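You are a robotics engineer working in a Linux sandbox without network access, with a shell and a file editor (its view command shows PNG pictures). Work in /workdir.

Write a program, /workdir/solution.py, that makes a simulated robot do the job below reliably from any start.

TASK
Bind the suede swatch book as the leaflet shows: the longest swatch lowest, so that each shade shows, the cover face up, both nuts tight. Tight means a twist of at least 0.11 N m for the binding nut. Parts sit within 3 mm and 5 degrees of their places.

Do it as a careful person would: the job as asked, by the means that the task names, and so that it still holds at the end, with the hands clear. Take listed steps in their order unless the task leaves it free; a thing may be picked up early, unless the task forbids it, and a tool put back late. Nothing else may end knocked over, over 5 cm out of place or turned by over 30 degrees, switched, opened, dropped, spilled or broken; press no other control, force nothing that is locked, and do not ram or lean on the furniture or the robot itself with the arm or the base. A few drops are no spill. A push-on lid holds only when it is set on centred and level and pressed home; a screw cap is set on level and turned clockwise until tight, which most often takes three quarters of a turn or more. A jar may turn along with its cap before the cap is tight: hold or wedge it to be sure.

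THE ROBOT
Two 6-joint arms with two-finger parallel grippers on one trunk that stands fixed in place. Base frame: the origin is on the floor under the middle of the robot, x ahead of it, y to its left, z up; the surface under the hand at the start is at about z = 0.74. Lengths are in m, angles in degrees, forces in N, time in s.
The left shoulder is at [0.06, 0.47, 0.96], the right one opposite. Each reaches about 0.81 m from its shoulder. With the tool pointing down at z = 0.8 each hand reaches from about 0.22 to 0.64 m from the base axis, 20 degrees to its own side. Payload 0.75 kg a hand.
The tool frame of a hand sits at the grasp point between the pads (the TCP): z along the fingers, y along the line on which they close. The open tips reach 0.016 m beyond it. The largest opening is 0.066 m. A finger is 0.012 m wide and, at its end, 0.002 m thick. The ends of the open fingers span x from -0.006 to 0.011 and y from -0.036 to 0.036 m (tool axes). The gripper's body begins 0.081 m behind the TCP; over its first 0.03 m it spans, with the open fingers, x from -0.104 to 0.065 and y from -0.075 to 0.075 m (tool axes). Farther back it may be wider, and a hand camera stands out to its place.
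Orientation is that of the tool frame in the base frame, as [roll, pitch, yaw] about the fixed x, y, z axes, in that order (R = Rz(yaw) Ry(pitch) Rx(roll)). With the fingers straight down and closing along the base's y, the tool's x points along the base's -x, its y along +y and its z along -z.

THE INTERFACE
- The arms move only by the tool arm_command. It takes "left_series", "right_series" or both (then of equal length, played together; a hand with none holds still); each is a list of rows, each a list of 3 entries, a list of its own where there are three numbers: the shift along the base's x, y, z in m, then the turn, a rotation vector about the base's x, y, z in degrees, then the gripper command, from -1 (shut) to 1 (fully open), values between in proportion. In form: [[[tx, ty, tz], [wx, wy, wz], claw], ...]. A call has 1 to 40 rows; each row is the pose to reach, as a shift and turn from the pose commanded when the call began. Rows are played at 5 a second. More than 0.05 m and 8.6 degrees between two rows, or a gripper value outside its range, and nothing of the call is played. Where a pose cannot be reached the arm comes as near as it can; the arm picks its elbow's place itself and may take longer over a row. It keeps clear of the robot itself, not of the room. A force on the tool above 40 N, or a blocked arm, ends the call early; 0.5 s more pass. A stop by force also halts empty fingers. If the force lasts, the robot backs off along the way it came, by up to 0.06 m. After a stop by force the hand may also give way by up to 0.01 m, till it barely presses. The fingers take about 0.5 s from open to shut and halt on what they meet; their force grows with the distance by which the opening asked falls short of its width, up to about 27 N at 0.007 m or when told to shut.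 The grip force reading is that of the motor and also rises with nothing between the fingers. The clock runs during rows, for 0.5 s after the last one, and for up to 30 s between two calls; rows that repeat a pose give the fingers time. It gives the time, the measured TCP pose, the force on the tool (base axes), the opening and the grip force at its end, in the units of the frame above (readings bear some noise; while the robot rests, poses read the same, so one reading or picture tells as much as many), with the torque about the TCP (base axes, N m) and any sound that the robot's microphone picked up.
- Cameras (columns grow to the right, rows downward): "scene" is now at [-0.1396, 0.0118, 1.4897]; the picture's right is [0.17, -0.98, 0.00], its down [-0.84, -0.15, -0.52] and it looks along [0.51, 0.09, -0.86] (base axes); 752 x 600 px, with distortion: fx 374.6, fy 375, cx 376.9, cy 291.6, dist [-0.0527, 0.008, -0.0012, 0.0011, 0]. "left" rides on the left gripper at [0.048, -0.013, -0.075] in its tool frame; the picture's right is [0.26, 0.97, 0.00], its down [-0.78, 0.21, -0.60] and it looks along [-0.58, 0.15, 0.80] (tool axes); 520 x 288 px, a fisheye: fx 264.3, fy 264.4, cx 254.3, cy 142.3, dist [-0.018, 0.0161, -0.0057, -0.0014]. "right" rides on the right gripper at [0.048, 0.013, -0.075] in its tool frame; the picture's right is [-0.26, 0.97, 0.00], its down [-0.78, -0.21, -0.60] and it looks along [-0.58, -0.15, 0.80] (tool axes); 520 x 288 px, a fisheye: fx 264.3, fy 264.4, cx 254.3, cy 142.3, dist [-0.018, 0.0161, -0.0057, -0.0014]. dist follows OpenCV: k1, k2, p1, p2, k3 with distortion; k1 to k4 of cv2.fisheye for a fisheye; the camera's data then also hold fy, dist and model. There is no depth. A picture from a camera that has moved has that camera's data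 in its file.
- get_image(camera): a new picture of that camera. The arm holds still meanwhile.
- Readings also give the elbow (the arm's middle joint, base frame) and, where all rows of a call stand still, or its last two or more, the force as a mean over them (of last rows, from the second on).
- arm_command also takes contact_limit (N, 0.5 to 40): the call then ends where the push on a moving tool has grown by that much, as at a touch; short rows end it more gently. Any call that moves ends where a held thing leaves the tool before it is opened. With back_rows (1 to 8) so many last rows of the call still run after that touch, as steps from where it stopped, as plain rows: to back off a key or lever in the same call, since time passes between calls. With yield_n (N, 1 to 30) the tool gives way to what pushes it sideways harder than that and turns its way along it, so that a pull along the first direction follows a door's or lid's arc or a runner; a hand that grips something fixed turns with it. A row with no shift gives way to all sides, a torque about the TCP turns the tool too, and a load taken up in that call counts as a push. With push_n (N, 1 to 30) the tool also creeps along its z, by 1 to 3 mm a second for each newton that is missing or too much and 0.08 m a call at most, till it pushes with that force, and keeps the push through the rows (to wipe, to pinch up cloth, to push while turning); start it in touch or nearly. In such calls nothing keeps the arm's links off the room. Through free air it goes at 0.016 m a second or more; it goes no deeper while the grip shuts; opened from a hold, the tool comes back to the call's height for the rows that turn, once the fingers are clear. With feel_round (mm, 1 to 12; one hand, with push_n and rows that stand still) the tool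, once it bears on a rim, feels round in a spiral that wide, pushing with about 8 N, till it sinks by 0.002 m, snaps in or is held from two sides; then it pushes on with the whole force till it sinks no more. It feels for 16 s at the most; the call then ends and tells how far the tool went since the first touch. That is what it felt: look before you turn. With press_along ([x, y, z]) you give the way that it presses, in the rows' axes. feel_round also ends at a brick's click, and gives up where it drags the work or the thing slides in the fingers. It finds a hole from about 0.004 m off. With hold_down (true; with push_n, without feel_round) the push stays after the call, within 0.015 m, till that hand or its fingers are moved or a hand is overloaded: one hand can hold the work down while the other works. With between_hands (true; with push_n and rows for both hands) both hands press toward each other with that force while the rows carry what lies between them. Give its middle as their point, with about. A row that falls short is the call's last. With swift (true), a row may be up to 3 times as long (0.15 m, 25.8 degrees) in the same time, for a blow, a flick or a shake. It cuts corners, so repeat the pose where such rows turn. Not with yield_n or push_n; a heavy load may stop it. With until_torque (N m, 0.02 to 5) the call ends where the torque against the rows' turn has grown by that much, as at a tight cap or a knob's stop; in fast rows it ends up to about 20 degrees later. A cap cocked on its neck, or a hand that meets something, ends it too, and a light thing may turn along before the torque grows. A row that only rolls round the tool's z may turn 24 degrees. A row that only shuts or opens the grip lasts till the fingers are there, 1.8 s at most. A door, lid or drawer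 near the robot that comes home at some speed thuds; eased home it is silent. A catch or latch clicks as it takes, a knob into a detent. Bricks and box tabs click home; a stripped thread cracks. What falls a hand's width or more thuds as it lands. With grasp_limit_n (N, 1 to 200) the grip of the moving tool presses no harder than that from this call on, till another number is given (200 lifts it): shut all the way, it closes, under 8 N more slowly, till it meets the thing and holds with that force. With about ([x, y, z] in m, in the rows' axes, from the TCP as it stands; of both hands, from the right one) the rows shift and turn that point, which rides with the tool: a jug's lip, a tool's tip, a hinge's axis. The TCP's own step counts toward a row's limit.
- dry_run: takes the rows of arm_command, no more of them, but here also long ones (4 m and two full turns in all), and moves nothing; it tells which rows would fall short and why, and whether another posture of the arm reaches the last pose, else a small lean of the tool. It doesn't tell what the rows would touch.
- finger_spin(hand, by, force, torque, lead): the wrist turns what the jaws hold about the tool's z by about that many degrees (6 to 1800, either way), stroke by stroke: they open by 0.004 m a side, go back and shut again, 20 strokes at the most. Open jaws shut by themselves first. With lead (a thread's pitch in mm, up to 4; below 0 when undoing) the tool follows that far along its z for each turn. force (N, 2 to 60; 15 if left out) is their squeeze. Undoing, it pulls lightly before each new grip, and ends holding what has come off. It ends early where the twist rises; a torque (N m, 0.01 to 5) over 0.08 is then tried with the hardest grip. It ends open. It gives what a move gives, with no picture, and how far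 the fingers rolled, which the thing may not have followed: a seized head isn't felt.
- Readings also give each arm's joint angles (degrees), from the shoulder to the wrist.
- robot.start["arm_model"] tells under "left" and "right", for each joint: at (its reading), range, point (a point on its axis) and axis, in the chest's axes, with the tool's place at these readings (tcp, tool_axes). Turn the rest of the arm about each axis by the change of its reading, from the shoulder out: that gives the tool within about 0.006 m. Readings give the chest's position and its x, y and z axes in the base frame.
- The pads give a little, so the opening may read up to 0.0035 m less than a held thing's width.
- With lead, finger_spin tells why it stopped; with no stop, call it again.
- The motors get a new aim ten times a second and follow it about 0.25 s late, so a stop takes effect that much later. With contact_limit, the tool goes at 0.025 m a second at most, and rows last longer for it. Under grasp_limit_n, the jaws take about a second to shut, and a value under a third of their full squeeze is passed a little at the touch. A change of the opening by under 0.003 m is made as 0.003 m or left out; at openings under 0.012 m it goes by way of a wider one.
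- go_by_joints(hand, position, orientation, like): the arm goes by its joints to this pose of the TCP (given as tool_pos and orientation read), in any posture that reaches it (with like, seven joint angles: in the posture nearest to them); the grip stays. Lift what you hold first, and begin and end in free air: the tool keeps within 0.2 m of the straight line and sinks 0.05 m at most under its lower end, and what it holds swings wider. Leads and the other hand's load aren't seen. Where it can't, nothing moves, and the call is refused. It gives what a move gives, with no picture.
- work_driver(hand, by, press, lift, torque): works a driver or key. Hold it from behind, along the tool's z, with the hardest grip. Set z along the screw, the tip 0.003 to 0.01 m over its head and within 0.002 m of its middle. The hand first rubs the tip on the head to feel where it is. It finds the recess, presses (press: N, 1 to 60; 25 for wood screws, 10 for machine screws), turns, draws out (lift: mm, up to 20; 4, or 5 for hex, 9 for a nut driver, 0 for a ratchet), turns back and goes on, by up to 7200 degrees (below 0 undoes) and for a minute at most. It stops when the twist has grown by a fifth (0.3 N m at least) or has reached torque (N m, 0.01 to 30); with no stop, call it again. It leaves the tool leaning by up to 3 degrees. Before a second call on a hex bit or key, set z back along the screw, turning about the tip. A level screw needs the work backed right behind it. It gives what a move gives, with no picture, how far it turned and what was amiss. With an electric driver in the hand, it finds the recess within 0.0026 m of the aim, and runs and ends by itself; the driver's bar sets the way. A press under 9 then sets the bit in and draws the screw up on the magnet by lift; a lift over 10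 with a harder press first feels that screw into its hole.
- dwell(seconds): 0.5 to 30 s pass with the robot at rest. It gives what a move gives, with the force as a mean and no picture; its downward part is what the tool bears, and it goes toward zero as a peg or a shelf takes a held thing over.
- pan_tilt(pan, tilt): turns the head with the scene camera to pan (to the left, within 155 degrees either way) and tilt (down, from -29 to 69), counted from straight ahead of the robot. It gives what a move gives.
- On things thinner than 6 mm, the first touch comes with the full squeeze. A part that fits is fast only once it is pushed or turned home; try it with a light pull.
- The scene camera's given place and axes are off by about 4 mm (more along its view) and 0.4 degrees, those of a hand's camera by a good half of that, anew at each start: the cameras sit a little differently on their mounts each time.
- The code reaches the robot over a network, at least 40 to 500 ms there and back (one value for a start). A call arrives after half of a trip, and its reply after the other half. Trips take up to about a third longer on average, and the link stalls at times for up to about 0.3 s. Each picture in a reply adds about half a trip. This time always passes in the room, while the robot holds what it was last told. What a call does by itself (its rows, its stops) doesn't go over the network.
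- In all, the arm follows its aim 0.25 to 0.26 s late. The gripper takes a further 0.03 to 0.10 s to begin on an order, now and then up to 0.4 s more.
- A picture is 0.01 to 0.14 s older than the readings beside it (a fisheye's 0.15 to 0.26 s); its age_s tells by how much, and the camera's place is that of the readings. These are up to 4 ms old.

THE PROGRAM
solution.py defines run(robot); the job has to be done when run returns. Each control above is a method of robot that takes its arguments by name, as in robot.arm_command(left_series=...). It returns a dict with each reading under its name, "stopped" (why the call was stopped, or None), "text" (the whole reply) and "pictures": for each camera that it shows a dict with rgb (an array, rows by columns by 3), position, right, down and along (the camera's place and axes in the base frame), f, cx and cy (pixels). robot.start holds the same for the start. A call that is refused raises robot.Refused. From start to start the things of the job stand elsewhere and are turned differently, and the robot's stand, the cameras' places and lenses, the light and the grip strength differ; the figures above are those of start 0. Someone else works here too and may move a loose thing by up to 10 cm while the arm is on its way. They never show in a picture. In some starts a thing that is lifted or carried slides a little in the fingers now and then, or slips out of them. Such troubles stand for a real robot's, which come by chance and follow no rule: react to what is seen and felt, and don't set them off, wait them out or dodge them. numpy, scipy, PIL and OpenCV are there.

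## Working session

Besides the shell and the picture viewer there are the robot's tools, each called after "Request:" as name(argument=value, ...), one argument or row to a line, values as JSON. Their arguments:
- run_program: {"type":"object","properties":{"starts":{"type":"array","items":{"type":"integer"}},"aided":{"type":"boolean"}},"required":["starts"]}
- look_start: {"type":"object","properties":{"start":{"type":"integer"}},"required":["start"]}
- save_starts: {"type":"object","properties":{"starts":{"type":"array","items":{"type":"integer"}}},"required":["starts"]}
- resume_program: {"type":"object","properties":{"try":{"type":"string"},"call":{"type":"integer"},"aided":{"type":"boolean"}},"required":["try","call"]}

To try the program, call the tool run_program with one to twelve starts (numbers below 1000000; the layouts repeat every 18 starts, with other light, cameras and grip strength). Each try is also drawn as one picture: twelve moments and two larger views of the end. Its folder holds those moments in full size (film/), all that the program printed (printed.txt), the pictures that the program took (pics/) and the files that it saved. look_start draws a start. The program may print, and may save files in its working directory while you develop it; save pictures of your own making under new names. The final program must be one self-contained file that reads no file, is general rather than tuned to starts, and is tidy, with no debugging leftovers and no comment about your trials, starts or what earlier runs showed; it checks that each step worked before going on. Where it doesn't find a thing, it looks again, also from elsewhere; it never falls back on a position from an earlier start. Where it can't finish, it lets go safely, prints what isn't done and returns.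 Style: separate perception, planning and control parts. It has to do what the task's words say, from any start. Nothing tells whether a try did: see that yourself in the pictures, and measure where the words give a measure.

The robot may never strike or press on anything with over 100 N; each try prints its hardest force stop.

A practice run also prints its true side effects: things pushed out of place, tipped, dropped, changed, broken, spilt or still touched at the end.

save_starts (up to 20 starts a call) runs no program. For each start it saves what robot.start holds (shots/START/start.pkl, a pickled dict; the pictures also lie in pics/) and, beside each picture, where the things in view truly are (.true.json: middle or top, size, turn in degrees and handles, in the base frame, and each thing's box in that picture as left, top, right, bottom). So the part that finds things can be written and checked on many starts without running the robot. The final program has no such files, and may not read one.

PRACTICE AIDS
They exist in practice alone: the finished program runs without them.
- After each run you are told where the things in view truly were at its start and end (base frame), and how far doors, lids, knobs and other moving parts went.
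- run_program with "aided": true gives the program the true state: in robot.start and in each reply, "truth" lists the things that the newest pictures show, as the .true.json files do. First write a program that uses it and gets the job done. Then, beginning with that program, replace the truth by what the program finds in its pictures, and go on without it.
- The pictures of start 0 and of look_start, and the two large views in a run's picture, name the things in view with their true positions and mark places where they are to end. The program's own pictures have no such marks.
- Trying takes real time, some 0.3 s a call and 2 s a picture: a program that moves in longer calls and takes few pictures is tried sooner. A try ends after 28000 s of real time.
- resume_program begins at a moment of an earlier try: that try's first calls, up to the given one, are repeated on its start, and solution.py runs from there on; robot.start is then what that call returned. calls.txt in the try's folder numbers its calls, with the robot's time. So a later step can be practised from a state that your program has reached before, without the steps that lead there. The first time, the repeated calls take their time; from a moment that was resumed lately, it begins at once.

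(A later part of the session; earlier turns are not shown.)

```bash
cd /workdir && cat src/i_plan_nuts.py
```

```text
# ======================================================================================
# Planning: the nuts, and a place for the book at which all of the job can be done
# ======================================================================================

UPRIGHT = np.diag([1.0, -1, -1])         # the axes of a hand that points straight down


def upright_cost(arm, places):
    """The cost of a hand that points straight down at the given places, whichever way it's rolled."""
    outward = np.arctan2(*(places - arm.kin.shoulder)[..., 1::-1].T).T
    return np.minimum(*(posture_cost(arm, pose(about(2, outward + yaw) @ UPRIGHT, places)) for yaw in (0, np.pi)))


def at_roll(arm, frame, point, roll):
    """The frame turned about its z so that the hand which brings point there has the given roll."""
    frames = frame @ pose(about(2, np.arange(180) * np.pi / 90))
    return frames[np.argmin(np.abs(arm.calibration.joints(frames @ inverse(point))[:, 5] - roll))]


def swept_points(arm, tip):
    """Rolls of an upright hand over a post's tip, and points of that hand and its forearm for each."""
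    tools = tip @ pose(about(2, np.arange(36) * np.pi / 18) @ UPRIGHT, (0, 0, 0.012))
    rolls = arm.calibration.joints(tools)[:, 5]
    order = [index for index in np.argsort(rolls) if abs(rolls[index]) <= STROKE / 2]
    forearm = apply(forearm_frame(arm, tools[order[0]]),
                    lattice_of([-0.035, 0.035], [-0.035, 0.035], np.linspace(0, arm.kin.fore, 8)))
    return rolls[order], np.array([np.vstack([apply(tools[index], BODY), forearm]) for index in order])


def free_stroke(blocks, rolls, points):
    """The first and the last roll of the longest clockwise stroke that keeps clear of the blocks."""
    room = np.minimum(clearance(blocks, points), clearance(blocks, points + [0, 0, 0.03]))
    edges = np.flatnonzero(np.diff(np.concatenate([[0], room > 0.015, [0]]))).reshape(-1, 2)
    low, high = max(edges, key=lambda run: run[1] - run[0], default=(0, 1))
    return rolls[high - 1], rolls[low]


def holding_poses():
    """Poses, in the book's frame, of shut fingers on a swatch's tail, and how little each is liked."""
    yaw, lean, cant = lattice_of(np.arange(16) * np.pi / 8, np.radians([-35, -20, 0, 20, 30]), np.radians([-30, 0, 30])).T
    z = top_of(SWATCHES[1]) + 0.005 * np.abs(np.sin(lean))
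    return hand_pose(SWATCHES[1].tail - 0.006, 0, z, yaw, lean, cant), (lean / 0.7) ** 2 + (cant / 0.5) ** 2


def best_hold(bench, arms, post):
    """The cheapest way for one arm to hold the book down while the other turns a nut on a post."""
    poses, liking = holding_poses()
    tools, best = bench.book @ poses, SimpleNamespace(cost=np.inf)
    crowding = crowding_cost(bench.blocks(book=False) + bench.book_blocks()[:1], tools, 0)
    for turner, holder in (arms, arms[::-1]):
        costs = (liking + crowding + 0.5 * posture_cost(holder, tools)
                 + 3 * upright_cost(turner, bench.post_tip(post)[None, :3, 3] + [0, 0, 0.015]))
        if costs.min() == np.inf:
            continue
        rolls, points = swept_points(turner, bench.post_tip(post))
        for index in np.argsort(costs):
            if costs[index] >= best.cost:
                break
            blocks = arm_blocks(holder, tools[index])
            first, last = free_stroke(bench.tall_blocks() + blocks, rolls, points)
            cost = costs[index] + over(last - first, -STROKE, 1.5) + over(last - first, -2.3, 0.15)
            if cost < best.cost:
                best = SimpleNamespace(cost=cost, turner=turner, holder=holder, pose=poses[index], blocks=blocks,
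                                       first=first, last=last)
    return best


def nut_grasps(lean):
    """Grasps of a nut from all round, in its frame. An upright hand has the nut close to its own axis."""
    yaw, off = np.arange(24) * np.pi / 12, 0 if lean else 0.003
    return hand_pose(off * np.cos(yaw), off * np.sin(yaw), 0.002 + 0.005 * abs(np.sin(lean)), yaw, lean)


def best_nut_grasp(bench, arm, nut, lean=0.0, without=None):
    """The cheapest (cost, grasp) of a nut that stands on the mat."""
    grasps = nut_grasps(lean)
    cost = (0.5 * posture_cost(arm, nut @ grasps) + (lean / 0.5) ** 2
            + crowding_cost(bench.blocks(nut if without is None else without), nut @ grasps, NUT.width + SPARE))
    return cost.min(), grasps[np.argmin(cost)]


def free_places(bench, nut):
    """Places on the mat where a nut could stand with room round it."""
    places = lattice_of(np.arange(0.28, 0.56, 0.015), np.arange(-0.2, 0.42, 0.015), [MAT_Z])
    return places[bench.on_table(places) & (clearance(bench.blocks(nut), places[:, None] + [0, 0, 0.003]) > 0.03)]


def nut_spots(bench, hold, nut):
    """Free frames on the mat from which the turning arm can take a nut while the book is held, with their costs."""
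    places = free_places(bench, nut)
    places = places[np.isfinite(upright_cost(hold.turner, places + [0, 0, 0.02]))]
    held = bench.with_holder(hold.blocks)
    spots = [(best_nut_grasp(held, hold.turner, shift(*place), without=nut)[0], shift(*place)) for place in places]
    return sorted(spots, key=lambda spot: spot[0])


def best_nut_staging(bench, arms, hold, nut):
    """The cheapest (cost, arm, grasp, goal) that brings a nut within reach of the turning arm."""
    best, spots = (np.inf, None, None, None), nut_spots(bench, hold, nut)
    for arm in arms:
        for lean in np.radians([0, 15, 30, -20, -40]):
            taking, grasp = best_nut_grasp(bench, arm, nut, lean)
            for again, spot in spots:
                cost = taking + again + np.linalg.norm((spot - nut)[:2, 3]) / 0.15
                if cost < best[0] and np.isfinite(posture_cost(arm, spot @ nut_grasps(lean))).any():
                    placing, last = best_nut_grasp(bench, arm, spot, lean, without=nut)
                    if cost + placing < best[0]:
                        best = cost + placing, arm, grasp, spot @ last @ inverse(grasp)
    return best


def best_set_down(bench, arms, arm):
    """A frame in which an arm can get rid of what it holds, so that it can be taken afresh; or None."""
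    part, frame = arm.held
    if part is NUT:
        goals = (pose(position=free_places(bench, None))[:, None] @ pose(about(2, np.arange(12) * np.pi / 6))).reshape(-1, 4, 4)
    else:
        goals = free_frames(bench, part, book=part is not BOARD)[0]
        goals = np.array(list(goals) + ([] if part is BOARD else free_stands(bench, part))).reshape(-1, 4, 4)
    tools = goals @ inverse(frame)
    costs = posture_cost(arm, tools) + np.linalg.norm((goals - bench.book)[:, :2, 3], axis=1) / 0.15
    if part not in (NUT, BOARD):
        costs += 3 * (goals[:, 2, 3] < part.rest)
    near = np.argsort(costs)[:400]
    costs = costs[near] + crowding_cost(bench.blocks(book=part is not BOARD), tools[near], part.width + SPARE)
    ranked = [(costs[index], goals[near[index]]) for index in np.argsort(costs)[:12] if np.isfinite(costs[index])]
    if part not in (NUT, BOARD):
        ranked = [(cost + min(best_binding(bench, arms, part, goal)[0], 15), goal) for cost, goal in ranked]
    return min(ranked, key=lambda option: option[0], default=(0, None))[1]


def book_costs(bench, arms, books):
    """How awkward the rest of the job would be with the book in each of the given frames."""
    total = np.zeros(len(books))
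    for part, frame in bench.loose.items():
        grasps, liking = flat_grasps(part, [0] if part is PLATE else [-0.012, min(part.middle, 0.04)], [0])
        cheapest = np.full(len(books), 14.0)
        for arm in arms:
            ends = [frame, part.reversed(frame)] if part is PLATE else [frame]
            taking = liking + 0.5 * np.min([posture_cost(arm, end @ grasps) for end in ends], 0)
            able = taking < 10
            if able.any():
                placing = posture_cost(arm, seat_of(books, part)[:, None] @ grasps[able])
                cheapest = np.minimum(cheapest, (taking[able] + placing).min(1))
        total += cheapest
    poses, liking = holding_poses()
    away = poses[:, 0, 2] < -0.45
    holding = [(liking[away] + 0.5 * posture_cost(arm, books[:, None] @ poses[away])).min(1) for arm in arms]
    for x in HOLE_X:
        tips = (books @ shift(x, 0, POST_HEIGHT + 0.015))[:, :3, 3]
        pairs = [3 * upright_cost(turner, tips) + hold for turner, hold in zip(arms, holding[::-1])]
        total += np.minimum(np.minimum(*pairs), 90)
    return total


def better_place_for_board(bench, arms):
    """(arm, grasp, goal) for a move of the bare board that is worth its trouble, or None."""
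    board = bench.book @ shift(z=BOARD.thick)
    frames, room = free_frames(bench, BOARD, book=False)
    books = frames @ shift(z=-BOARD.thick)
    moves = np.linalg.norm((books - bench.book)[:, :2, 3], axis=1) / 0.1 + np.abs(wrap(yaw_of(books) - yaw_of(board))) / 2
    costs = book_costs(bench, arms, books) + moves + over(-room, -0.025, 0.01)
    staying = book_costs(bench, arms, bench.book[None])[0]
    for index in np.argsort(costs)[:12]:
        if costs[index] + 8 < staying:
            cost, arm, grasp = best_transfer(bench, arms, BOARD, board, frames[index], book=False)
            if cost < 11:
                return arm, grasp, frames[index]
    return None
```

Request:
run_program(
  starts=[2,4],
  aided=true,
)

```text
start 2: the program ran to its end; ended at 1423 s after 717 calls; force stops 1, the hardest at 40 N; side effects: none; picture: runs/049_start2/film.png
truly, at the start (base frame, m): back board middle [0.354, 0.109, 0.763], turned -102.0 degrees; brown swatch middle [0.467, -0.094, 0.758], turned -89.0 degrees; red swatch middle [0.383, 0.343, 0.758], turned -71.0 degrees; orange swatch middle [0.317, -0.097, 0.758], turned -89.0 degrees; beige swatch middle [0.525, 0.392, 0.758], turned -71.0 degrees; green swatch middle [0.312, 0.319, 0.758], turned -71.0 degrees; blue swatch middle [0.542, -0.092, 0.758], turned -89.0 degrees; grey swatch middle [0.454, 0.368, 0.758], turned -71.0 degrees; front cover middle [0.392, -0.095, 0.758], turned -89.0 degrees; binding plate middle [0.528, 0.146, 0.757], turned -89.0 degrees; binding nut middle [0.438, 0.128, 0.746], turned -137.0 degrees; binding nut middle [0.613, -0.146, 0.746], turned -29.0 degrees; swatch rack middle [0.429, -0.095, 0.748], turned -89.0 degrees; plate rest middle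 [0.528, 0.146, 0.747], turned -89.0 degrees; swatch rack middle [0.419, 0.355, 0.748], turned -71.0 degrees; swatch book leaflet middle [0.661, 0.175, 0.885], turned -90.0 degrees
truly, at the end (base frame, m): back board middle [0.367, 0.106, 0.763], turned -101.0 degrees; brown swatch middle [0.368, 0.108, 0.748], turned -100.0 degrees; red swatch middle [0.369, 0.114, 0.751], turned -100.0 degrees; orange swatch middle [0.37, 0.119, 0.755], turned -101.0 degrees; beige swatch middle [0.371, 0.125, 0.758], turned -101.0 degrees; green swatch middle [0.372, 0.131, 0.762], turned -101.0 degrees; blue swatch middle [0.373, 0.137, 0.765], turned -101.0 degrees; grey swatch middle [0.374, 0.143, 0.769], turned -101.0 degrees; front cover middle [0.375, 0.149, 0.772], turned -101.0 degrees; binding plate middle [0.377, 0.158, 0.776], turned 79.0 degrees; binding nut middle [0.382, 0.181, 0.784], turned 150.0 degrees; binding nut middle [0.294, 0.094, 0.746], turned 94.0 degrees; brass letter middle [0.392, 0.552, 0.763], turned -90.0 degrees; brass type middle [0.392, 0.604, 0.763], turned -90.0 degrees; knurled nut middle [0.448, 0.552, 0.754], turned 90.0 degrees; brass type middle [0.392, 0.656, 0.763], turned -90.0 degrees
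Setback: the binding plate is not seen in the book.
  at t=542.9
Setback: the binding plate is not seen in the book.
  at t=637.6
Setback: the nut has moved.
  at t=1022.2
Setback: the nut is askew in the hand.
  at t=1089.3
Setback: the left arm did not finish its move: stopped in row 22 (left hand): the force on the tool passed its limit at 40 N (the readings are from after the stop) (hand on the other arm); the commanded pose is now the measured one.
  at t=1229.2
Setback: the right hand does not rest on the book.
  at t=1296.5
Setback: the right hand does not rest on the book.
  at t=1355.2
Setback: the right hand does not rest on the book.
Not done: the nut on post 2 is not tight.

start 4: the program ran to its end; ended at 1934 s after 1051 calls; force stops 0; side effects: none; picture: runs/049_start4/film.png
truly, at the start (base frame, m): back board middle [0.322, 0.152, 0.763], turned 100.0 degrees; brown swatch middle [0.428, -0.125, 0.758], turned -95.0 degrees; red swatch middle [0.35, 0.343, 0.758], turned -92.0 degrees; orange swatch middle [0.278, -0.112, 0.758], turned -95.0 degrees; beige swatch middle [0.5, 0.336, 0.758], turned -92.0 degrees; green swatch middle [0.275, 0.346, 0.758], turned -92.0 degrees; blue swatch middle [0.502, -0.132, 0.758], turned -95.0 degrees; grey swatch middle [0.425, 0.339, 0.758], turned -92.0 degrees; front cover middle [0.353, -0.119, 0.758], turned -95.0 degrees; binding plate middle [0.506, 0.058, 0.757], turned -84.0 degrees; binding nut middle [0.414, 0.121, 0.746], turned -161.0 degrees; binding nut middle [0.407, 0.165, 0.746], turned 150.0 degrees; swatch rack middle [0.39, -0.122, 0.748], turned -95.0 degrees; swatch rack middle [0.387, 0.341, 0.748], turned -92.0 degrees; swatch book leaflet middle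 [0.628, 0.081, 0.885], turned -89.0 degrees; plate rest middle [0.506, 0.058, 0.747], turned -84.0 degrees
truly, at the end (base frame, m): back board middle [0.351, 0.076, 0.763], turned -118.0 degrees; brown swatch middle [0.351, 0.078, 0.748], turned -118.0 degrees; red swatch middle [0.356, 0.084, 0.751], turned -117.0 degrees; orange swatch middle [0.357, 0.089, 0.755], turned -118.0 degrees; beige swatch middle [0.36, 0.094, 0.758], turned -118.0 degrees; green swatch middle [0.363, 0.099, 0.762], turned -118.0 degrees; blue swatch middle [0.366, 0.105, 0.765], turned -118.0 degrees; grey swatch middle [0.369, 0.11, 0.769], turned -118.0 degrees; front cover middle [0.372, 0.115, 0.772], turned -118.0 degrees; binding plate middle [0.376, 0.124, 0.776], turned 62.0 degrees; binding nut middle [0.365, 0.103, 0.784], turned 50.0 degrees; binding nut middle [0.387, 0.143, 0.784], turned -8.0 degrees; brass letter middle [0.342, 0.502, 0.763], turned -90.0 degrees; brass type middle [0.342, 0.554, 0.763], turned -90.0 degrees; brass type middle [0.342, 0.606, 0.763], turned -90.0 degrees; knurled nut middle [0.398, 0.502, 0.754], turned 90.0 degrees
Setback: the red swatch sticks on the posts.
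  at t=275.1
Setback: the orange swatch is not seen in the book.
  at t=483.1
Setback: the green swatch is not seen in the book.
  at t=680.8
The book is bound and both nuts are tight.
```

```bash
cd /workdir && grep -n "=====\|#####\|SETBACK\|lies_in_book\|_work_down [TF]" runs/049_start4/trace.txt | cut -c1-170 | awk '!/_work_down True/' ; echo; grep -n "=====\|#####\|SETBACK\|lies_in_book\|_work_down F" runs/049_start2/trace.txt | cut -c1-170
```

```text
1:===== _get_ready t=4.5
7:===== _bindbrown t=70.2
58:  lies_in_book True [-0.0 -0.1 -0.1 -0.5 -0.9  0.0] 0.92
59:===== _bindred t=192.0
90: -> _work_down False
96: -> _work_down False
102: -> _work_down False
103:  SETBACK the red swatch sticks on the posts
105:##### afresh t=275.1 back 329 73 763 y-105 t0; brown 329 75 748 y-106 t0; red 331 80 781 y-106 t1; orange 278 -112 758 y-95 t0; beige 500 336 758 y-92 t0; green 275 3
151:  lies_in_book True [-0.1 -0.1  0.3  0.1 -0.7  0.1] 0.90
152:===== _bindorange t=402.6
195:  lies_in_book False [-0.4 -0.0  2.0 -0.2 -1.6  0.3] 0.85
196:  SETBACK the orange swatch is not seen in the book
198:##### afresh t=483.1 back 333 73 763 y-107 t0; brown 333 75 748 y-107 t0; red 336 80 751 y-106 t0; orange 336 86 755 y-107 t0; beige 500 336 758 y-92 t0; green 275 34
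212:===== _bindbeige t=556.9
248:  lies_in_book True [-0.3  0.3 -0.8 -0.2 -1.0 -0.3] 0.52
249:===== _bindgreen t=626.0
281:  lies_in_book False [-1.4  0.1  1.9 -0.5 -1.5 -0.4] 0.90
282:  SETBACK the green swatch is not seen in the book
284:##### afresh t=680.8 back 333 75 763 y-107 t0; brown 333 77 748 y-107 t0; red 336 83 751 y-106 t0; orange 337 88 755 y-106 t0; beige 339 94 758 y-106 t0; green 341 10
325: -> _work_down False
336:  lies_in_book True [ 0.0  0.1  0.5  0.1 -0.2 -0.0] 0.92
337:===== _bindblue t=833.6
368:  lies_in_book True [-0.1 -0.0  0.2  0.4 -0.4  0.0] 0.91
369:===== _bindgrey t=893.1
394:  lies_in_book True [-0.0 -0.1  0.7 -0.1  0.2 -0.0] 0.59
395:===== _bindfront t=946.8
420:  lies_in_book True [ 0.0  0.0  0.0  0.2  0.2 -0.0] 0.95
421:===== _bindbinding t=995.2
446:  lies_in_book True [0.5 0.0 0.9 0.1 1.4 0.4] 0.93
447:===== _fasten0 t=1045.6
622:===== _fasten1 t=1428.6
846:===== _stand_down t=1934.0

1:===== _get_ready t=4.7
7:===== _bindbrown t=69.2
36:  lies_in_book True [-0.2 -0.1 -0.5  0.1 -0.2 -0.0] 0.95
37:===== _bindred t=122.3
66:  lies_in_book True [-0.1  0.0 -0.4  0.1 -0.8 -0.1] 0.80
67:===== _bindorange t=174.1
96:  lies_in_book True [-0.1  0.0  0.0  0.1 -0.2  0.0] 0.86
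97:===== _bindbeige t=224.1
129:  lies_in_book True [-0.6  0.2  0.0  0.1  0.0 -0.1] 0.52
130:===== _bindgreen t=276.9
153: -> _work_down False
165:  lies_in_book True [ 0.1  0.0 -0.3 -0.3 -0.2 -0.0] 0.93
166:===== _bindblue t=335.1
191:  lies_in_book True [-0.1 -0.0  1.0  0.0 -0.0  0.0] 0.95
192:===== _bindgrey t=387.6
217:  lies_in_book True [ 0.6  0.0  2.1  0.1  1.8 -0.0] 0.55
218:===== _bindfront t=437.8
246:  lies_in_book True [-0.1 -0.0 -0.3 -0.1 -0.4  0.0] 0.95
247:===== _bindbinding t=492.6
273:  lies_in_book False [1.2 0.3 7.6 0.0 2.9 0.2] 0.82
274:  SETBACK the binding plate is not seen in the book
276:##### afresh t=542.9 back 359 111 763 y-103 t0; brown 359 113 748 y-104 t0; red 361 119 751 y-103 t0; orange 362 124 754 y-103 t0; beige 363 130 758 y-103 t0; green 3
308:  lies_in_book False [-0.7  0.0  2.1 -0.3 -3.4  0.9] 0.84
309:  SETBACK the binding plate is not seen in the book
311:##### afresh t=637.6 back 359 111 763 y-103 t0; brown 359 113 748 y-104 t0; red 361 119 751 y-103 t0; orange 362 125 754 y-103 t0; beige 363 130 758 y-103 t0; green 3
321:===== _fasten0 t=675.2
472:===== _fasten1 t=1009.4
476:  SETBACK the nut has moved
478:##### afresh t=1022.2 back 360 110 763 y-104 t0; brown 361 112 748 y-104 t0; red 363 118 751 y-103 t0; orange 364 124 755 y-104 t0; beige 366 129 758 y-104 t0; green 
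494:  SETBACK the nut is askew in the hand
496:##### afresh t=1089.3 back 360 110 763 y-104 t0; brown 361 112 748 y-104 t0; red 363 118 751 y-103 t0; orange 364 124 755 y-104 t0; beige 366 129 758 y-104 t0; green 
529:  SETBACK the left arm did not finish its move: stopped in row 22 (left hand): the force on the tool passed its limit at 40 N (the readings are from after the stop) (
531:##### afresh t=1229.2 back 366 106 763 y-102 t0; brown 368 107 748 y-100 t0; red 369 113 751 y-100 t0; orange 370 119 755 y-100 t0; beige 371 125 758 y-100 t0; green 
540:  SETBACK the right hand does not rest on the book
542:##### afresh t=1296.5 back 367 106 763 y-102 t0; brown 368 108 748 y-100 t0; red 369 114 751 y-100 t0; orange 370 119 755 y-101 t0; beige 371 125 758 y-101 t0; green 
551:  SETBACK the right hand does not rest on the book
553:##### afresh t=1355.2 back 367 106 763 y-102 t0; brown 368 108 748 y-100 t0; red 369 114 751 y-100 t0; orange 370 119 755 y-101 t0; beige 371 125 758 y-101 t0; green 
562:  SETBACK the right hand does not rest on the book
564:===== _stand_down t=1412.6
```

View /workdir/runs/049_start4/film.png

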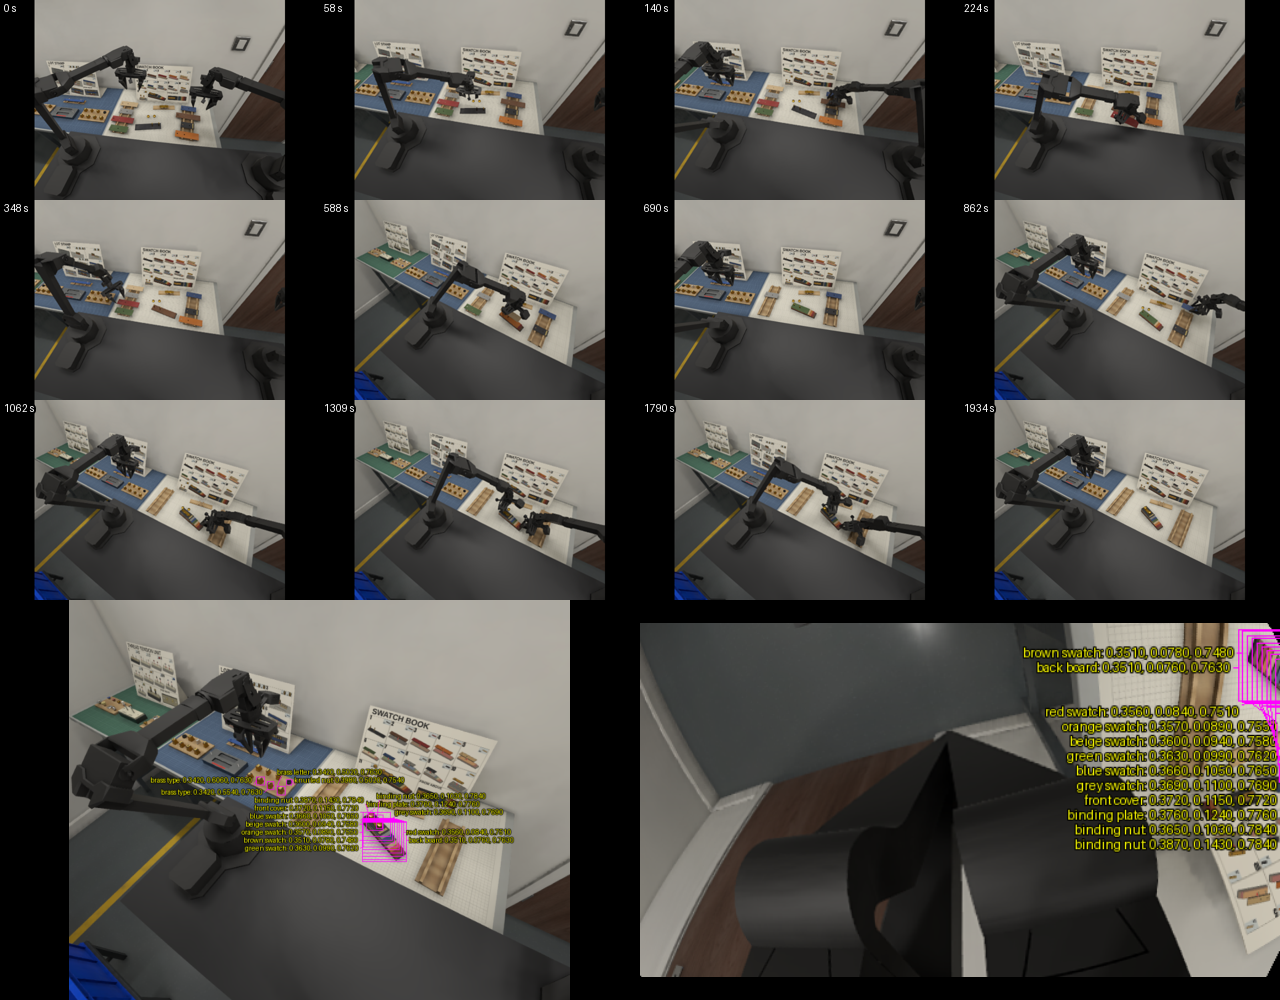

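```bash
cd /workdir && sed -n 59,150p runs/049_start4/trace.txt | cut -c1-150; grep "#####" runs/049_start2/trace.txt | head -2 | grep -o "binding[^;]*;"
```

```text
===== _bindred t=192.0
take left red swatch t=127 stretch 0.341
  find_flat v25 red swatch [-2.8  2.0 -0.3 -0.1 -0.1 -0.4] 0.87 0.89 0.96 0.96 0.68 0.59
  find_flat v26 red swatch [-0.1  0.0 -0.2  0.1  0.1  0.0] 0.85 0.88 0.97 nan 0.64 0.38
    glide z23.0 [-0.8  0.0 -0.1 -0.1 -0.5  0.2] F [-2.5  1.9  2.1]
    glide z18.0 [-0.4  0.2 -0.1 -0.1 -0.6  0.1] F [-3.5  1.9  3.0]
    glide z14.0 [-0.3  0.2 -0.3 -0.4 -0.6 -0.3] F [-2.9  1.6  2.6]
  find_held v27 red swatch [ 0.1  0.4  0.1  0.3 -0.1  0.1] 0.81 0.80 0.98 nan 0.69 0.59
put_on_posts left t=218 stretch 0.334
  find_book v28 brown swatch [ 0.2 -0.2  0.0  0.0  0.0 -0.1] 0.93 0.06 0.88 nan 0.73 0.76
_enter_posts left t=224 stretch 0.489
  find_held v29 red swatch [ 0.1  0.4  0.2 -0.6  0.1 -0.0] 0.92 0.95 0.97 nan 0.60 0.70
    glide z60.3 [-0.6  0.2 -0.7 -0.4  0.2 -0.0] F [-3.6  5.9  1.6]
    glide z55.3 [ 0.9  1.7  1.2 -0.0 -0.2 -0.1] F [-0.5  0.9  2.2]
    glide z52.3 [ 0.8  1.0  1.2 -0.2 -0.2 -0.1] F [-1.8  1.2  2.4]
    glide z60.3 [ 0.4  1.0 -0.1 -0.0 -0.1 -0.3] F [-1.2  2.1  1.7]
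    glide z55.3 [ 0.4  1.0  0.6 -0.0 -0.1 -0.2] F [-0.7  2.6  2.2]
    glide z52.3 [ 1.3 -0.0 -0.7 -0.2 -0.3 -0.2] F [-1.4  1.2  2.1]
    glide z60.3 [ 0.3 -0.1 -0.2 -0.4 -0.1 -0.2] F [-2.6  3.1  2.3]
    glide z55.3 [ 1.1  0.7  1.2 -0.2 -0.3 -0.2] F [0.2 0.3 2.5]
    glide z52.3 [-0.5 -0.8 -1.1 -0.6  0.2  0.0] F [-2.9  5.5  1.1]
_work_down left t=250 stretch 0.501
    glide z43.8 [-0.5 -0.4 -0.2 -0.5  0.3 -0.0] F [-2.1  3.6  2.7]
  find_held v30 red swatch [-0.1  0.4 -0.2  0.3 -0.1 -0.0] 0.96 0.94 0.97 nan 0.61 0.56
 -> _work_down True
 -> _enter_posts True
_work_down left t=252 stretch 0.501
    glide z35.8 [ 0.0  0.8  5.7  0.2  0.1 -0.2] F [-5.8  6.5 10.5]
    wiggle F [-0.9  0.9 10.6]
    wiggle F [0.0 0.1 9.7]
  find_held v31 red swatch [-0.0  0.4  0.1  0.1 -0.3  0.0] 0.97 0.93 0.97 nan 0.51 0.44
 -> _work_down False
_work_down left t=260 stretch 0.501
    glide z35.8 [ 0.6  1.7  5.8  0.9 -0.0  0.1] F [-0.3  1.2  8.5]
    wiggle F [-2.9  4.2  8.1]
    wiggle F [0.2 0.2 9.8]
  find_held v32 red swatch [-0.1  0.4  0.2 -0.2 -0.3  0.1] 0.97 0.94 0.97 nan 0.53 0.50
 -> _work_down False
_work_down left t=267 stretch 0.502
    glide z35.8 [0.9 2.4 5.9 1.0 0.0 0.0] F [ 1.3 -2.9 11.1]
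    wiggle F [-3.1  5.9  8.9]
    wiggle F [-0.9  0.7 11.0]
  find_held v33 red swatch [ 0.0  0.4  0.1  0.1 -0.3  0.0] 0.96 0.93 0.97 nan 0.45 0.50
 -> _work_down False
  SETBACK the red swatch sticks on the posts
 ! put_on_posts Setback('the red swatch sticks on the posts')
##### afresh t=275.1 back 329 73 763 y-105 t0; brown 329 75 748 y-106 t0; red 331 80 781 y-106 t1; orange 278 -112 758 y-95 t0; beige 500 336 758 y-92
lay_down left t=275 stretch 0.503
  find_held v34 red swatch [0.0 0.4 0.0 0.2 0.0 0.0] 0.85 0.81 0.98 nan 0.80 0.53
    glide z27.2 [ 0.2 -0.4  0.6 -0.2  0.2 -0.1] F [-1.5  0.9  2.3]
    glide z22.2 [-0.2 -1.0 -0.4 -0.4  0.3 -0.1] F [-3.3  0.7  3.3]
    glide z19.2 [-0.2 -0.9 -0.1 -0.4  0.3 -0.1] F [-5.0  2.2  7.0]
  survey v35
stock book [ 343.6  124.2 -105.4] orange [ 281.3 -111.5  759.2  -94.8] beige [499.5 334.1 759.2 -91.2] green [275.4 344.2 759.2 -92.1] blue [ 504.6 -1
  survey v36
  survey v37
  find_astray v37 red swatch NONE 0.85 0.81 0.98 nan 0.80 0.53
  find_book v39 brown swatch [1.1 1.4 0.0 0.0 0.0 0.1] 0.60 0.90 0.88 nan 0.58 0.52
take left red swatch t=337 stretch 0.436
  view 40 not fixed
  find_flat v40 red swatch [-0.5 -1.3 -0.8  0.1  0.0 -0.2] 0.88 0.87 0.91 nan 0.58 0.61
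  view 41 not fixed
  find_flat v41 red swatch [ 0.2 -0.2  0.0  0.0  0.0  0.0] 0.89 0.89 0.90 nan 0.55 0.73
    glide z22.7 [ 0.9 -0.5 -1.1 -0.6 -0.1 -0.0] F [-3.2 -0.6  2.8]
    glide z17.7 [ 0.1 -0.4 -0.3 -0.5  0.1 -0.1] F [-2.2 -0.3  3.8]
    glide z13.7 [ 0.3 -0.6  0.2 -0.4  0.0 -0.1] F [-2.7 -0.2  3.2]
  view 42 not fixed
  find_held v42 red swatch [ 0.7 -0.4  0.2  0.2 -0.0  0.1] 0.84 0.83 0.94 nan 0.63 0.56
put_on_posts left t=364 stretch 0.295
  find_book v43 brown swatch [-0.2 -0.1  0.0  0.0  0.0 -0.2] 0.02 0.89 0.94 nan 0.66 0.74
_enter_posts left t=369 stretch 0.472
  find_held v44 red swatch [ 0.1 -0.4 -0.3  0.0  2.1 -0.1] 0.94 0.97 0.94 nan 0.64 0.59
    glide z60.3 [-0.3  1.6  1.2 -0.5  0.4  0.2] F [-1.2  1.3  1.3]
    glide z55.3 [ 0.1  1.7  0.6 -0.5  0.3  0.2] F [-0.9  0.5  2.3]
    glide z52.3 [ 0.1  1.8  1.3 -0.5  0.3  0.2] F [-0.7  0.7  2.4]
    glide z60.3 [-0.2 -0.5 -1.1 -0.4  0.2  0.2] F [-4.1  2.8  3.5]
    glide z55.3 [-0.4 -1.3 -2.0 -0.6  0.2 -0.1] F [-5.1  4.2  3.8]
    glide z52.3 [-0.2 -0.4 -0.6 -0.4  0.2 -0.1] F [-4.1  3.7  3.2]
_work_down left t=389 stretch 0.394
    glide z43.8 [ 0.5  0.2  1.5 -0.1  0.0 -0.2] F [-1.8  0.6  2.5]
  find_held v45 red swatch [-0.0 -0.4 -0.0 -0.1  0.1 -0.0] 0.91 0.96 0.93 nan 0.74 0.65
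 -> _work_down True
 -> _enter_posts True
_work_down left t=391 stretch 0.394
    glide z35.8 [ 0.2 -0.1 -0.4 -0.6  0.1 -0.1] F [-3.8  2.0  3.5]
  find_held v46 red swatch [-0.0 -0.4 -0.0 -0.1 -0.1 -0.0] 0.86 0.96 0.92 nan 0.55 0.67
 -> _work_down True
_work_down left t=393 stretch 0.394
    glide z16.7 [ 0.7  1.5  1.4 -0.1 -0.2 -0.1] F [-1.4  0.5  3.9]
  find_held v47 red swatch [-0.0 -0.4  0.0  0.2 -0.0  0.0] 0.87 0.95 0.90 nan 0.61 0.58
 -> _work_down True
  find_book v48 red swatch [-0.9 -1.6  0.0  0.0  0.0  1.6] 0.91 0.88 0.88 nan 0.20 0.50
binding 371 161 781 y76 t0;
binding 371 163 775 y77 t0;
```

```bash
cd /workdir && sed -n '472,564p' runs/049_start2/trace.txt | cut -c1-190
```

```text
===== _fasten1 t=1009.4
take right t=1009 stretch 0.346
  find_nut v129  [-4.8  3.1  0.0  0.0 -0.0 -0.0] 0.66 0.68 nan nan nan nan
  find_nut v130  NONE 0.03 0.05 nan nan nan nan
  SETBACK the nut has moved
 ! take Setback('the nut has moved')
##### afresh t=1022.2 back 360 110 763 y-104 t0; brown 361 112 748 y-104 t0; red 363 118 751 y-103 t0; orange 364 124 755 y-104 t0; beige 366 129 758 y-104 t0; green 367 135 762 y-104 t0; bl
  survey v131
stock book [ 377.0  153.0 -105.4] nuts [ 660.0 -230.0]
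  find_book v133 binding plate [-0.1 -0.0  0.0  0.0  0.0  0.2] 0.61 0.59 0.56 0.76 nan nan
  find_nut_on_post v133  NONE 0.15 0.38 nan nan nan nan
take right t=1033 stretch 0.347
  find_nut v134  [ 0.8  2.1 -0.0  0.0 -0.0 -0.0] 0.70 0.48 nan nan nan nan
  find_nut v135  [-0.2  0.2  0.0  0.0  0.0 -0.0] 0.60 0.58 nan nan nan nan
    glide z9.0 [-0.8  1.5 -0.7  0.0  0.1  0.3] F [-4.9 -3.0  2.2]
    glide z4.0 [-0.6 -0.4 -0.6 -0.3  0.0 -0.1] F [-9.7 -4.3  3.4]
    glide z0.0 [ 1.6  1.1  1.3 -0.1 -0.6  0.2] F [-0.5 -1.1  1.0]
  find_nut v136  [ 0.1 -0.1 -0.0  0.0 -0.0 -0.0] 0.56 0.72 nan nan nan nan
    glide z9.0 [-0.1 -0.4  0.4 -0.2 -0.1 -0.0] F [-7.2 -3.6  1.4]
    glide z4.0 [-0.6  0.1 -0.1 -0.1  0.0  0.2] F [-6.4 -3.7  2.8]
    glide z0.0 [ 0.4  0.8  0.3  0.1 -0.4 -0.0] F [-2.9 -1.5  2.0]
  find_nut v137  NONE 0.33 0.66 nan nan nan nan
  SETBACK the nut is askew in the hand
 ! take Setback('the nut is askew in the hand')
##### afresh t=1089.3 back 360 110 763 y-104 t0; brown 361 112 748 y-104 t0; red 363 118 751 y-103 t0; orange 364 124 755 y-104 t0; beige 366 129 758 y-104 t0; green 367 135 762 y-104 t0; bl
  survey v138
stock book [ 377.0  153.0 -104.6] nuts [ 664.0 -230.0]
  find_book v140 binding plate [ 0.0  0.1  0.0  0.0  0.0 -0.1] 0.57 0.64 0.60 0.77 nan nan
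  find_nut_on_post v140  NONE 0.13 0.37 nan nan nan nan
take right t=1102 stretch 0.349
  find_nut v141  [-1.9  1.6 -0.0  0.0 -0.0 -0.0] 0.62 0.58 nan nan nan nan
  find_nut v142  [-0.2  0.0  0.0  0.0  0.0  0.0] 0.62 0.64 nan nan nan nan
    glide z9.0 [-0.3  0.4  0.8  0.2  0.4  0.0] F [-5.8 -2.8  2.1]
    glide z4.0 [ 2.6  1.5  4.2  0.4 -0.6  0.2] F [1.6 0.8 2.8]
    glide z0.0 [ 1.4  1.0  2.1  0.4 -0.3  0.1] F [-1.7 -1.1  2.3]
  find_nut v143  [ 0.1 -0.2  0.0  0.0  0.0 -0.0] 0.67 0.51 nan nan nan nan
    glide z9.0 [-2.0  0.3 -2.7  0.2  0.7 -0.1] F [-7.5 -3.5  2.7]
    glide z4.0 [ 1.0 -0.2  0.3  0.1 -0.2 -0.3] F [-1.6 -1.5  2.7]
    glide z0.0 [ 1.4  1.2  2.6  0.5 -0.4  0.0] F [-2.2 -0.9  1.9]
  find_nut v144  [-0.2  0.3  0.0 -0.0 -0.0  0.0] 0.61 0.47 nan nan nan nan
    glide z9.1 [-0.1  1.5 -0.3  0.7 -0.0  0.0] F [-3.0  0.2  2.2]
    glide z4.1 [ 0.3 -0.1  0.3  0.5 -0.2 -0.3] F [-5.4 -2.6  1.9]
    glide z0.1 [-0.2 -0.2 -0.3  0.4 -0.1 -0.2] F [-5.1 -1.4  2.9]
  find_nut v145  [0.4 0.7 0.0 0.0 0.0 0.0] 0.69 0.44 nan nan nan nan
lay_down right t=1166 stretch 0.543
  find_nut v146  [-0.1  0.5  0.0  0.0  0.0  0.0] 0.66 0.48 nan nan nan nan
    glide z8.0 [-0.7  1.7 -1.2  0.5  0.1  0.1] F [-2.5 -3.9  2.2]
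    glide z3.0 [-1.3  2.2 -1.7  0.6  0.2  0.0] F [-4.7 -5.9  3.0]
    glide z0.0 [-0.4  0.1  0.3  0.1 -0.1 -0.1] F [-4.7 -5.9  2.9]
hold_book
    glide z24.5 [ 1.4  0.2 -0.3 -0.0  0.0 -0.4] F [-2.0 -1.7  2.0]
    glide z18.5 [ 0.9  0.8  0.2 -0.2  0.1 -0.2] F [-3.4 -2.7  2.2]
    glide z14.5 [ 0.9  0.2 -0.9 -0.2 -0.0  0.3] F [-1.7 -2.3  3.8]
take left t=1128 stretch 0.347
  find_nut v148  [ 1.2 -0.9 -0.0  0.0 -0.0 -0.0] 0.75 0.72 nan nan nan nan
  find_nut v149  [-0.2 -0.1 -0.0  0.0  0.0 -0.0] 0.71 0.67 nan nan nan nan
    glide z9.0 [ 6.5 -9.9 23.4 -1.8 -1.0 -0.4] F [-11.4  20.0  27.4]
  SETBACK the left arm did not finish its move: stopped in row 22 (left hand): the force on the tool passed its limit at 40 N (the readings are from after the stop) (hand on the other arm); 
 ! take Setback('the left arm did not finish its move: stopped in row 22 (left hand): the force on the tool passed its limit at 40 N (the readings are from after the stop) (hand on the other
##### afresh t=1229.2 back 366 106 763 y-102 t0; brown 368 107 748 y-100 t0; red 369 113 751 y-100 t0; orange 370 119 755 y-100 t0; beige 371 125 758 y-100 t0; green 372 131 762 y-101 t0; bl
  survey v150
stock book [ 381.0  149.0 -101.4] nuts [298.0  84.0]
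  find_book v152 binding plate [2.4 4.8 0.0 0.0 0.0 2.9] 0.59 0.57 0.69 0.82 nan nan
  find_nut_on_post v152  NONE 0.27 0.22 nan nan nan nan
hold_book
    glide z24.5 [ 16.6  -0.5 -11.0   2.9   1.9   0.8] F [-3.1 -2.1  2.4]
    glide z18.5 [13.4 -0.0 -9.1  5.0  1.2  2.4] F [-4.0 -3.4  3.8]
    glide z14.5 [13.7  1.1 -8.7  7.0  1.2  3.7] F [-3.6 -2.8  2.8]
  SETBACK the right hand does not rest on the book
 ! hold_book Setback('the right hand does not rest on the book')
##### afresh t=1296.5 back 367 106 763 y-102 t0; brown 368 108 748 y-100 t0; red 369 114 751 y-100 t0; orange 370 119 755 y-101 t0; beige 371 125 758 y-101 t0; green 372 131 762 y-101 t0; bl
  survey v154
stock book [ 381.0  149.0 -101.4] nuts [298.0  84.0]
  find_book v156 binding plate [-0.1  0.0  0.0  0.0  0.0 -0.0] 0.76 0.65 0.58 0.72 nan nan
  find_nut_on_post v156  NONE 0.28 0.28 nan nan nan nan
hold_book
    glide z24.5 [16.2  2.0 -9.5  2.8  2.0  1.0] F [-1.0 -0.4  2.7]
    glide z18.5 [13.8  2.4 -8.9  5.1  1.5  2.7] F [-3.0 -4.0  1.5]
    glide z14.5 [12.1  3.3 -7.5  7.4  1.4  4.2] F [-4.0 -3.6  3.4]
  SETBACK the right hand does not rest on the book
 ! hold_book Setback('the right hand does not rest on the book')
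##### afresh t=1355.2 back 367 106 763 y-102 t0; brown 368 108 748 y-100 t0; red 369 114 751 y-100 t0; orange 370 119 755 y-101 t0; beige 371 125 758 y-101 t0; green 372 131 762 y-101 t0; bl
  survey v158
stock book [ 381.0  149.0 -101.4] nuts [298.0  84.0]
  find_book v160 binding plate [ 0.0 -0.0  0.0  0.0  0.0 -0.0] 0.76 0.65 0.55 0.71 nan nan
  find_nut_on_post v160  NONE 0.30 0.29 nan nan nan nan
hold_book
    glide z24.5 [12.8  3.3 -7.4  3.0  1.6  1.5] F [-1.6 -1.0  3.1]
    glide z18.5 [12.7  2.5 -6.8  5.2  1.4  3.0] F [-0.8  0.2  3.1]
    glide z14.5 [10.4  5.8 -6.5  6.9  1.0  4.7] F [-2.3 -1.1  2.9]
  SETBACK the right hand does not rest on the book
 ! hold_book Setback('the right hand does not rest on the book')
===== _stand_down t=1412.6
```

```bash
cd /workdir && cat dev/fv.py; ls runs/049_start2 runs/049_start2/film; grep -n "" runs/049_start2/calls.txt | awk -F'[ :]+' '1' | sed -n '595,625p' | cut -c1-150
```

```text
from lib import *
# fv.py rundir cols z idx... : views with what was found in them
d=sorted(glob.glob('/workdir/runs/%s*/log.pkl'%sys.argv[1]))[-1]; L=pickle.load(open(d,'rb')); V={e[2]['n']:mkview(e[2]) for e in L if e[0]=='view'}
P={p.name:p for p in PILE}; ims=[]; z=float(sys.argv[3]); idx=[int(x) for x in sys.argv[4:]]
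for i in idx:
    im=cv2.resize(V[i].rgb,None,fx=z,fy=z,interpolation=cv2.INTER_CUBIC)
    for e in L:
        if e[0]=='find' and e[2]==i:
            g=[x for x in e[3] if isinstance(x,np.ndarray)][0]; F=g if e[4] is None else e[4]
            if 'nut' in e[1]: o=nut_outline
            elif e[1]=='find_book': o=book_outline(P[e[3][0]],(0,1)); F=F@shift(z=top_of(P[e[3][0]]))
            else: o=P[e[3][0]].outline
            draw(V[i],o,F,z=z,im=im,col=(255,0,255) if e[4] is None else (0,255,255))
    ims.append(im)
sheet(ims,int(sys.argv[2]),labels=idx)
runs/049_start2:
af1022.pkl
af1089.pkl
af1229.pkl
af1296.pkl
af1355.pkl
af542.pkl
af637.pkl
calls.txt
film
film.png
log.pkl
pics
printed.txt
solution.py
st_bindbeige.pkl
st_bindbinding.pkl
st_bindblue.pkl
st_bindbrown.pkl
st_bindfront.pkl
st_bindgreen.pkl
st_bindgrey.pkl
st_bindorange.pkl
st_bindred.pkl
st_fasten0.pkl
st_fasten1.pkl
trace.txt

runs/049_start2/film:
00_0s.png
01_58s.png
02_97s.png
03_157s.png
04_257s.png
05_361s.png
06_552s.png
07_721s.png
08_893s.png
09_1089s.png
10_1224s.png
11_1423s.png
595:595 1102.7 s pan_tilt
596:596 1103.0 s get_image
597:597 1104.3 s arm_command
598:598 1111.5 s arm_command
599:599 1111.7 s get_image
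600:600 1119.1 s arm_command
601:601 1119.3 s get_image
602:602 1123.2 s arm_command
603:603 1127.9 s arm_command
604:604 1135.7 s arm_command
605:605 1136.0 s get_image
606:606 1138.9 s arm_command
607:607 1139.2 s get_image
608:608 1141.9 s arm_command
609:609 1143.7 s arm_command
610:610 1145.8 s arm_command
611:611 1147.4 s arm_command
612:612 1147.6 s get_image
613:613 1150.2 s arm_command
614:614 1151.8 s arm_command
615:615 1153.3 s arm_command
616:616 1155.0 s arm_command
617:617 1155.2 s get_image
618:618 1158.0 s arm_command
619:619 1159.7 s arm_command
620:620 1161.2 s arm_command
621:621 1162.4 s arm_command
622:622 1163.8 s arm_command
623:623 1164.0 s get_image
624:624 1166.0 s arm_command
625:625 1168.6 s arm_command
```

```bash
cd /workdir && python3 dev/fv.py 049_start2 3 1 129 130 137 147 148 149
```

```text
(no output)
```

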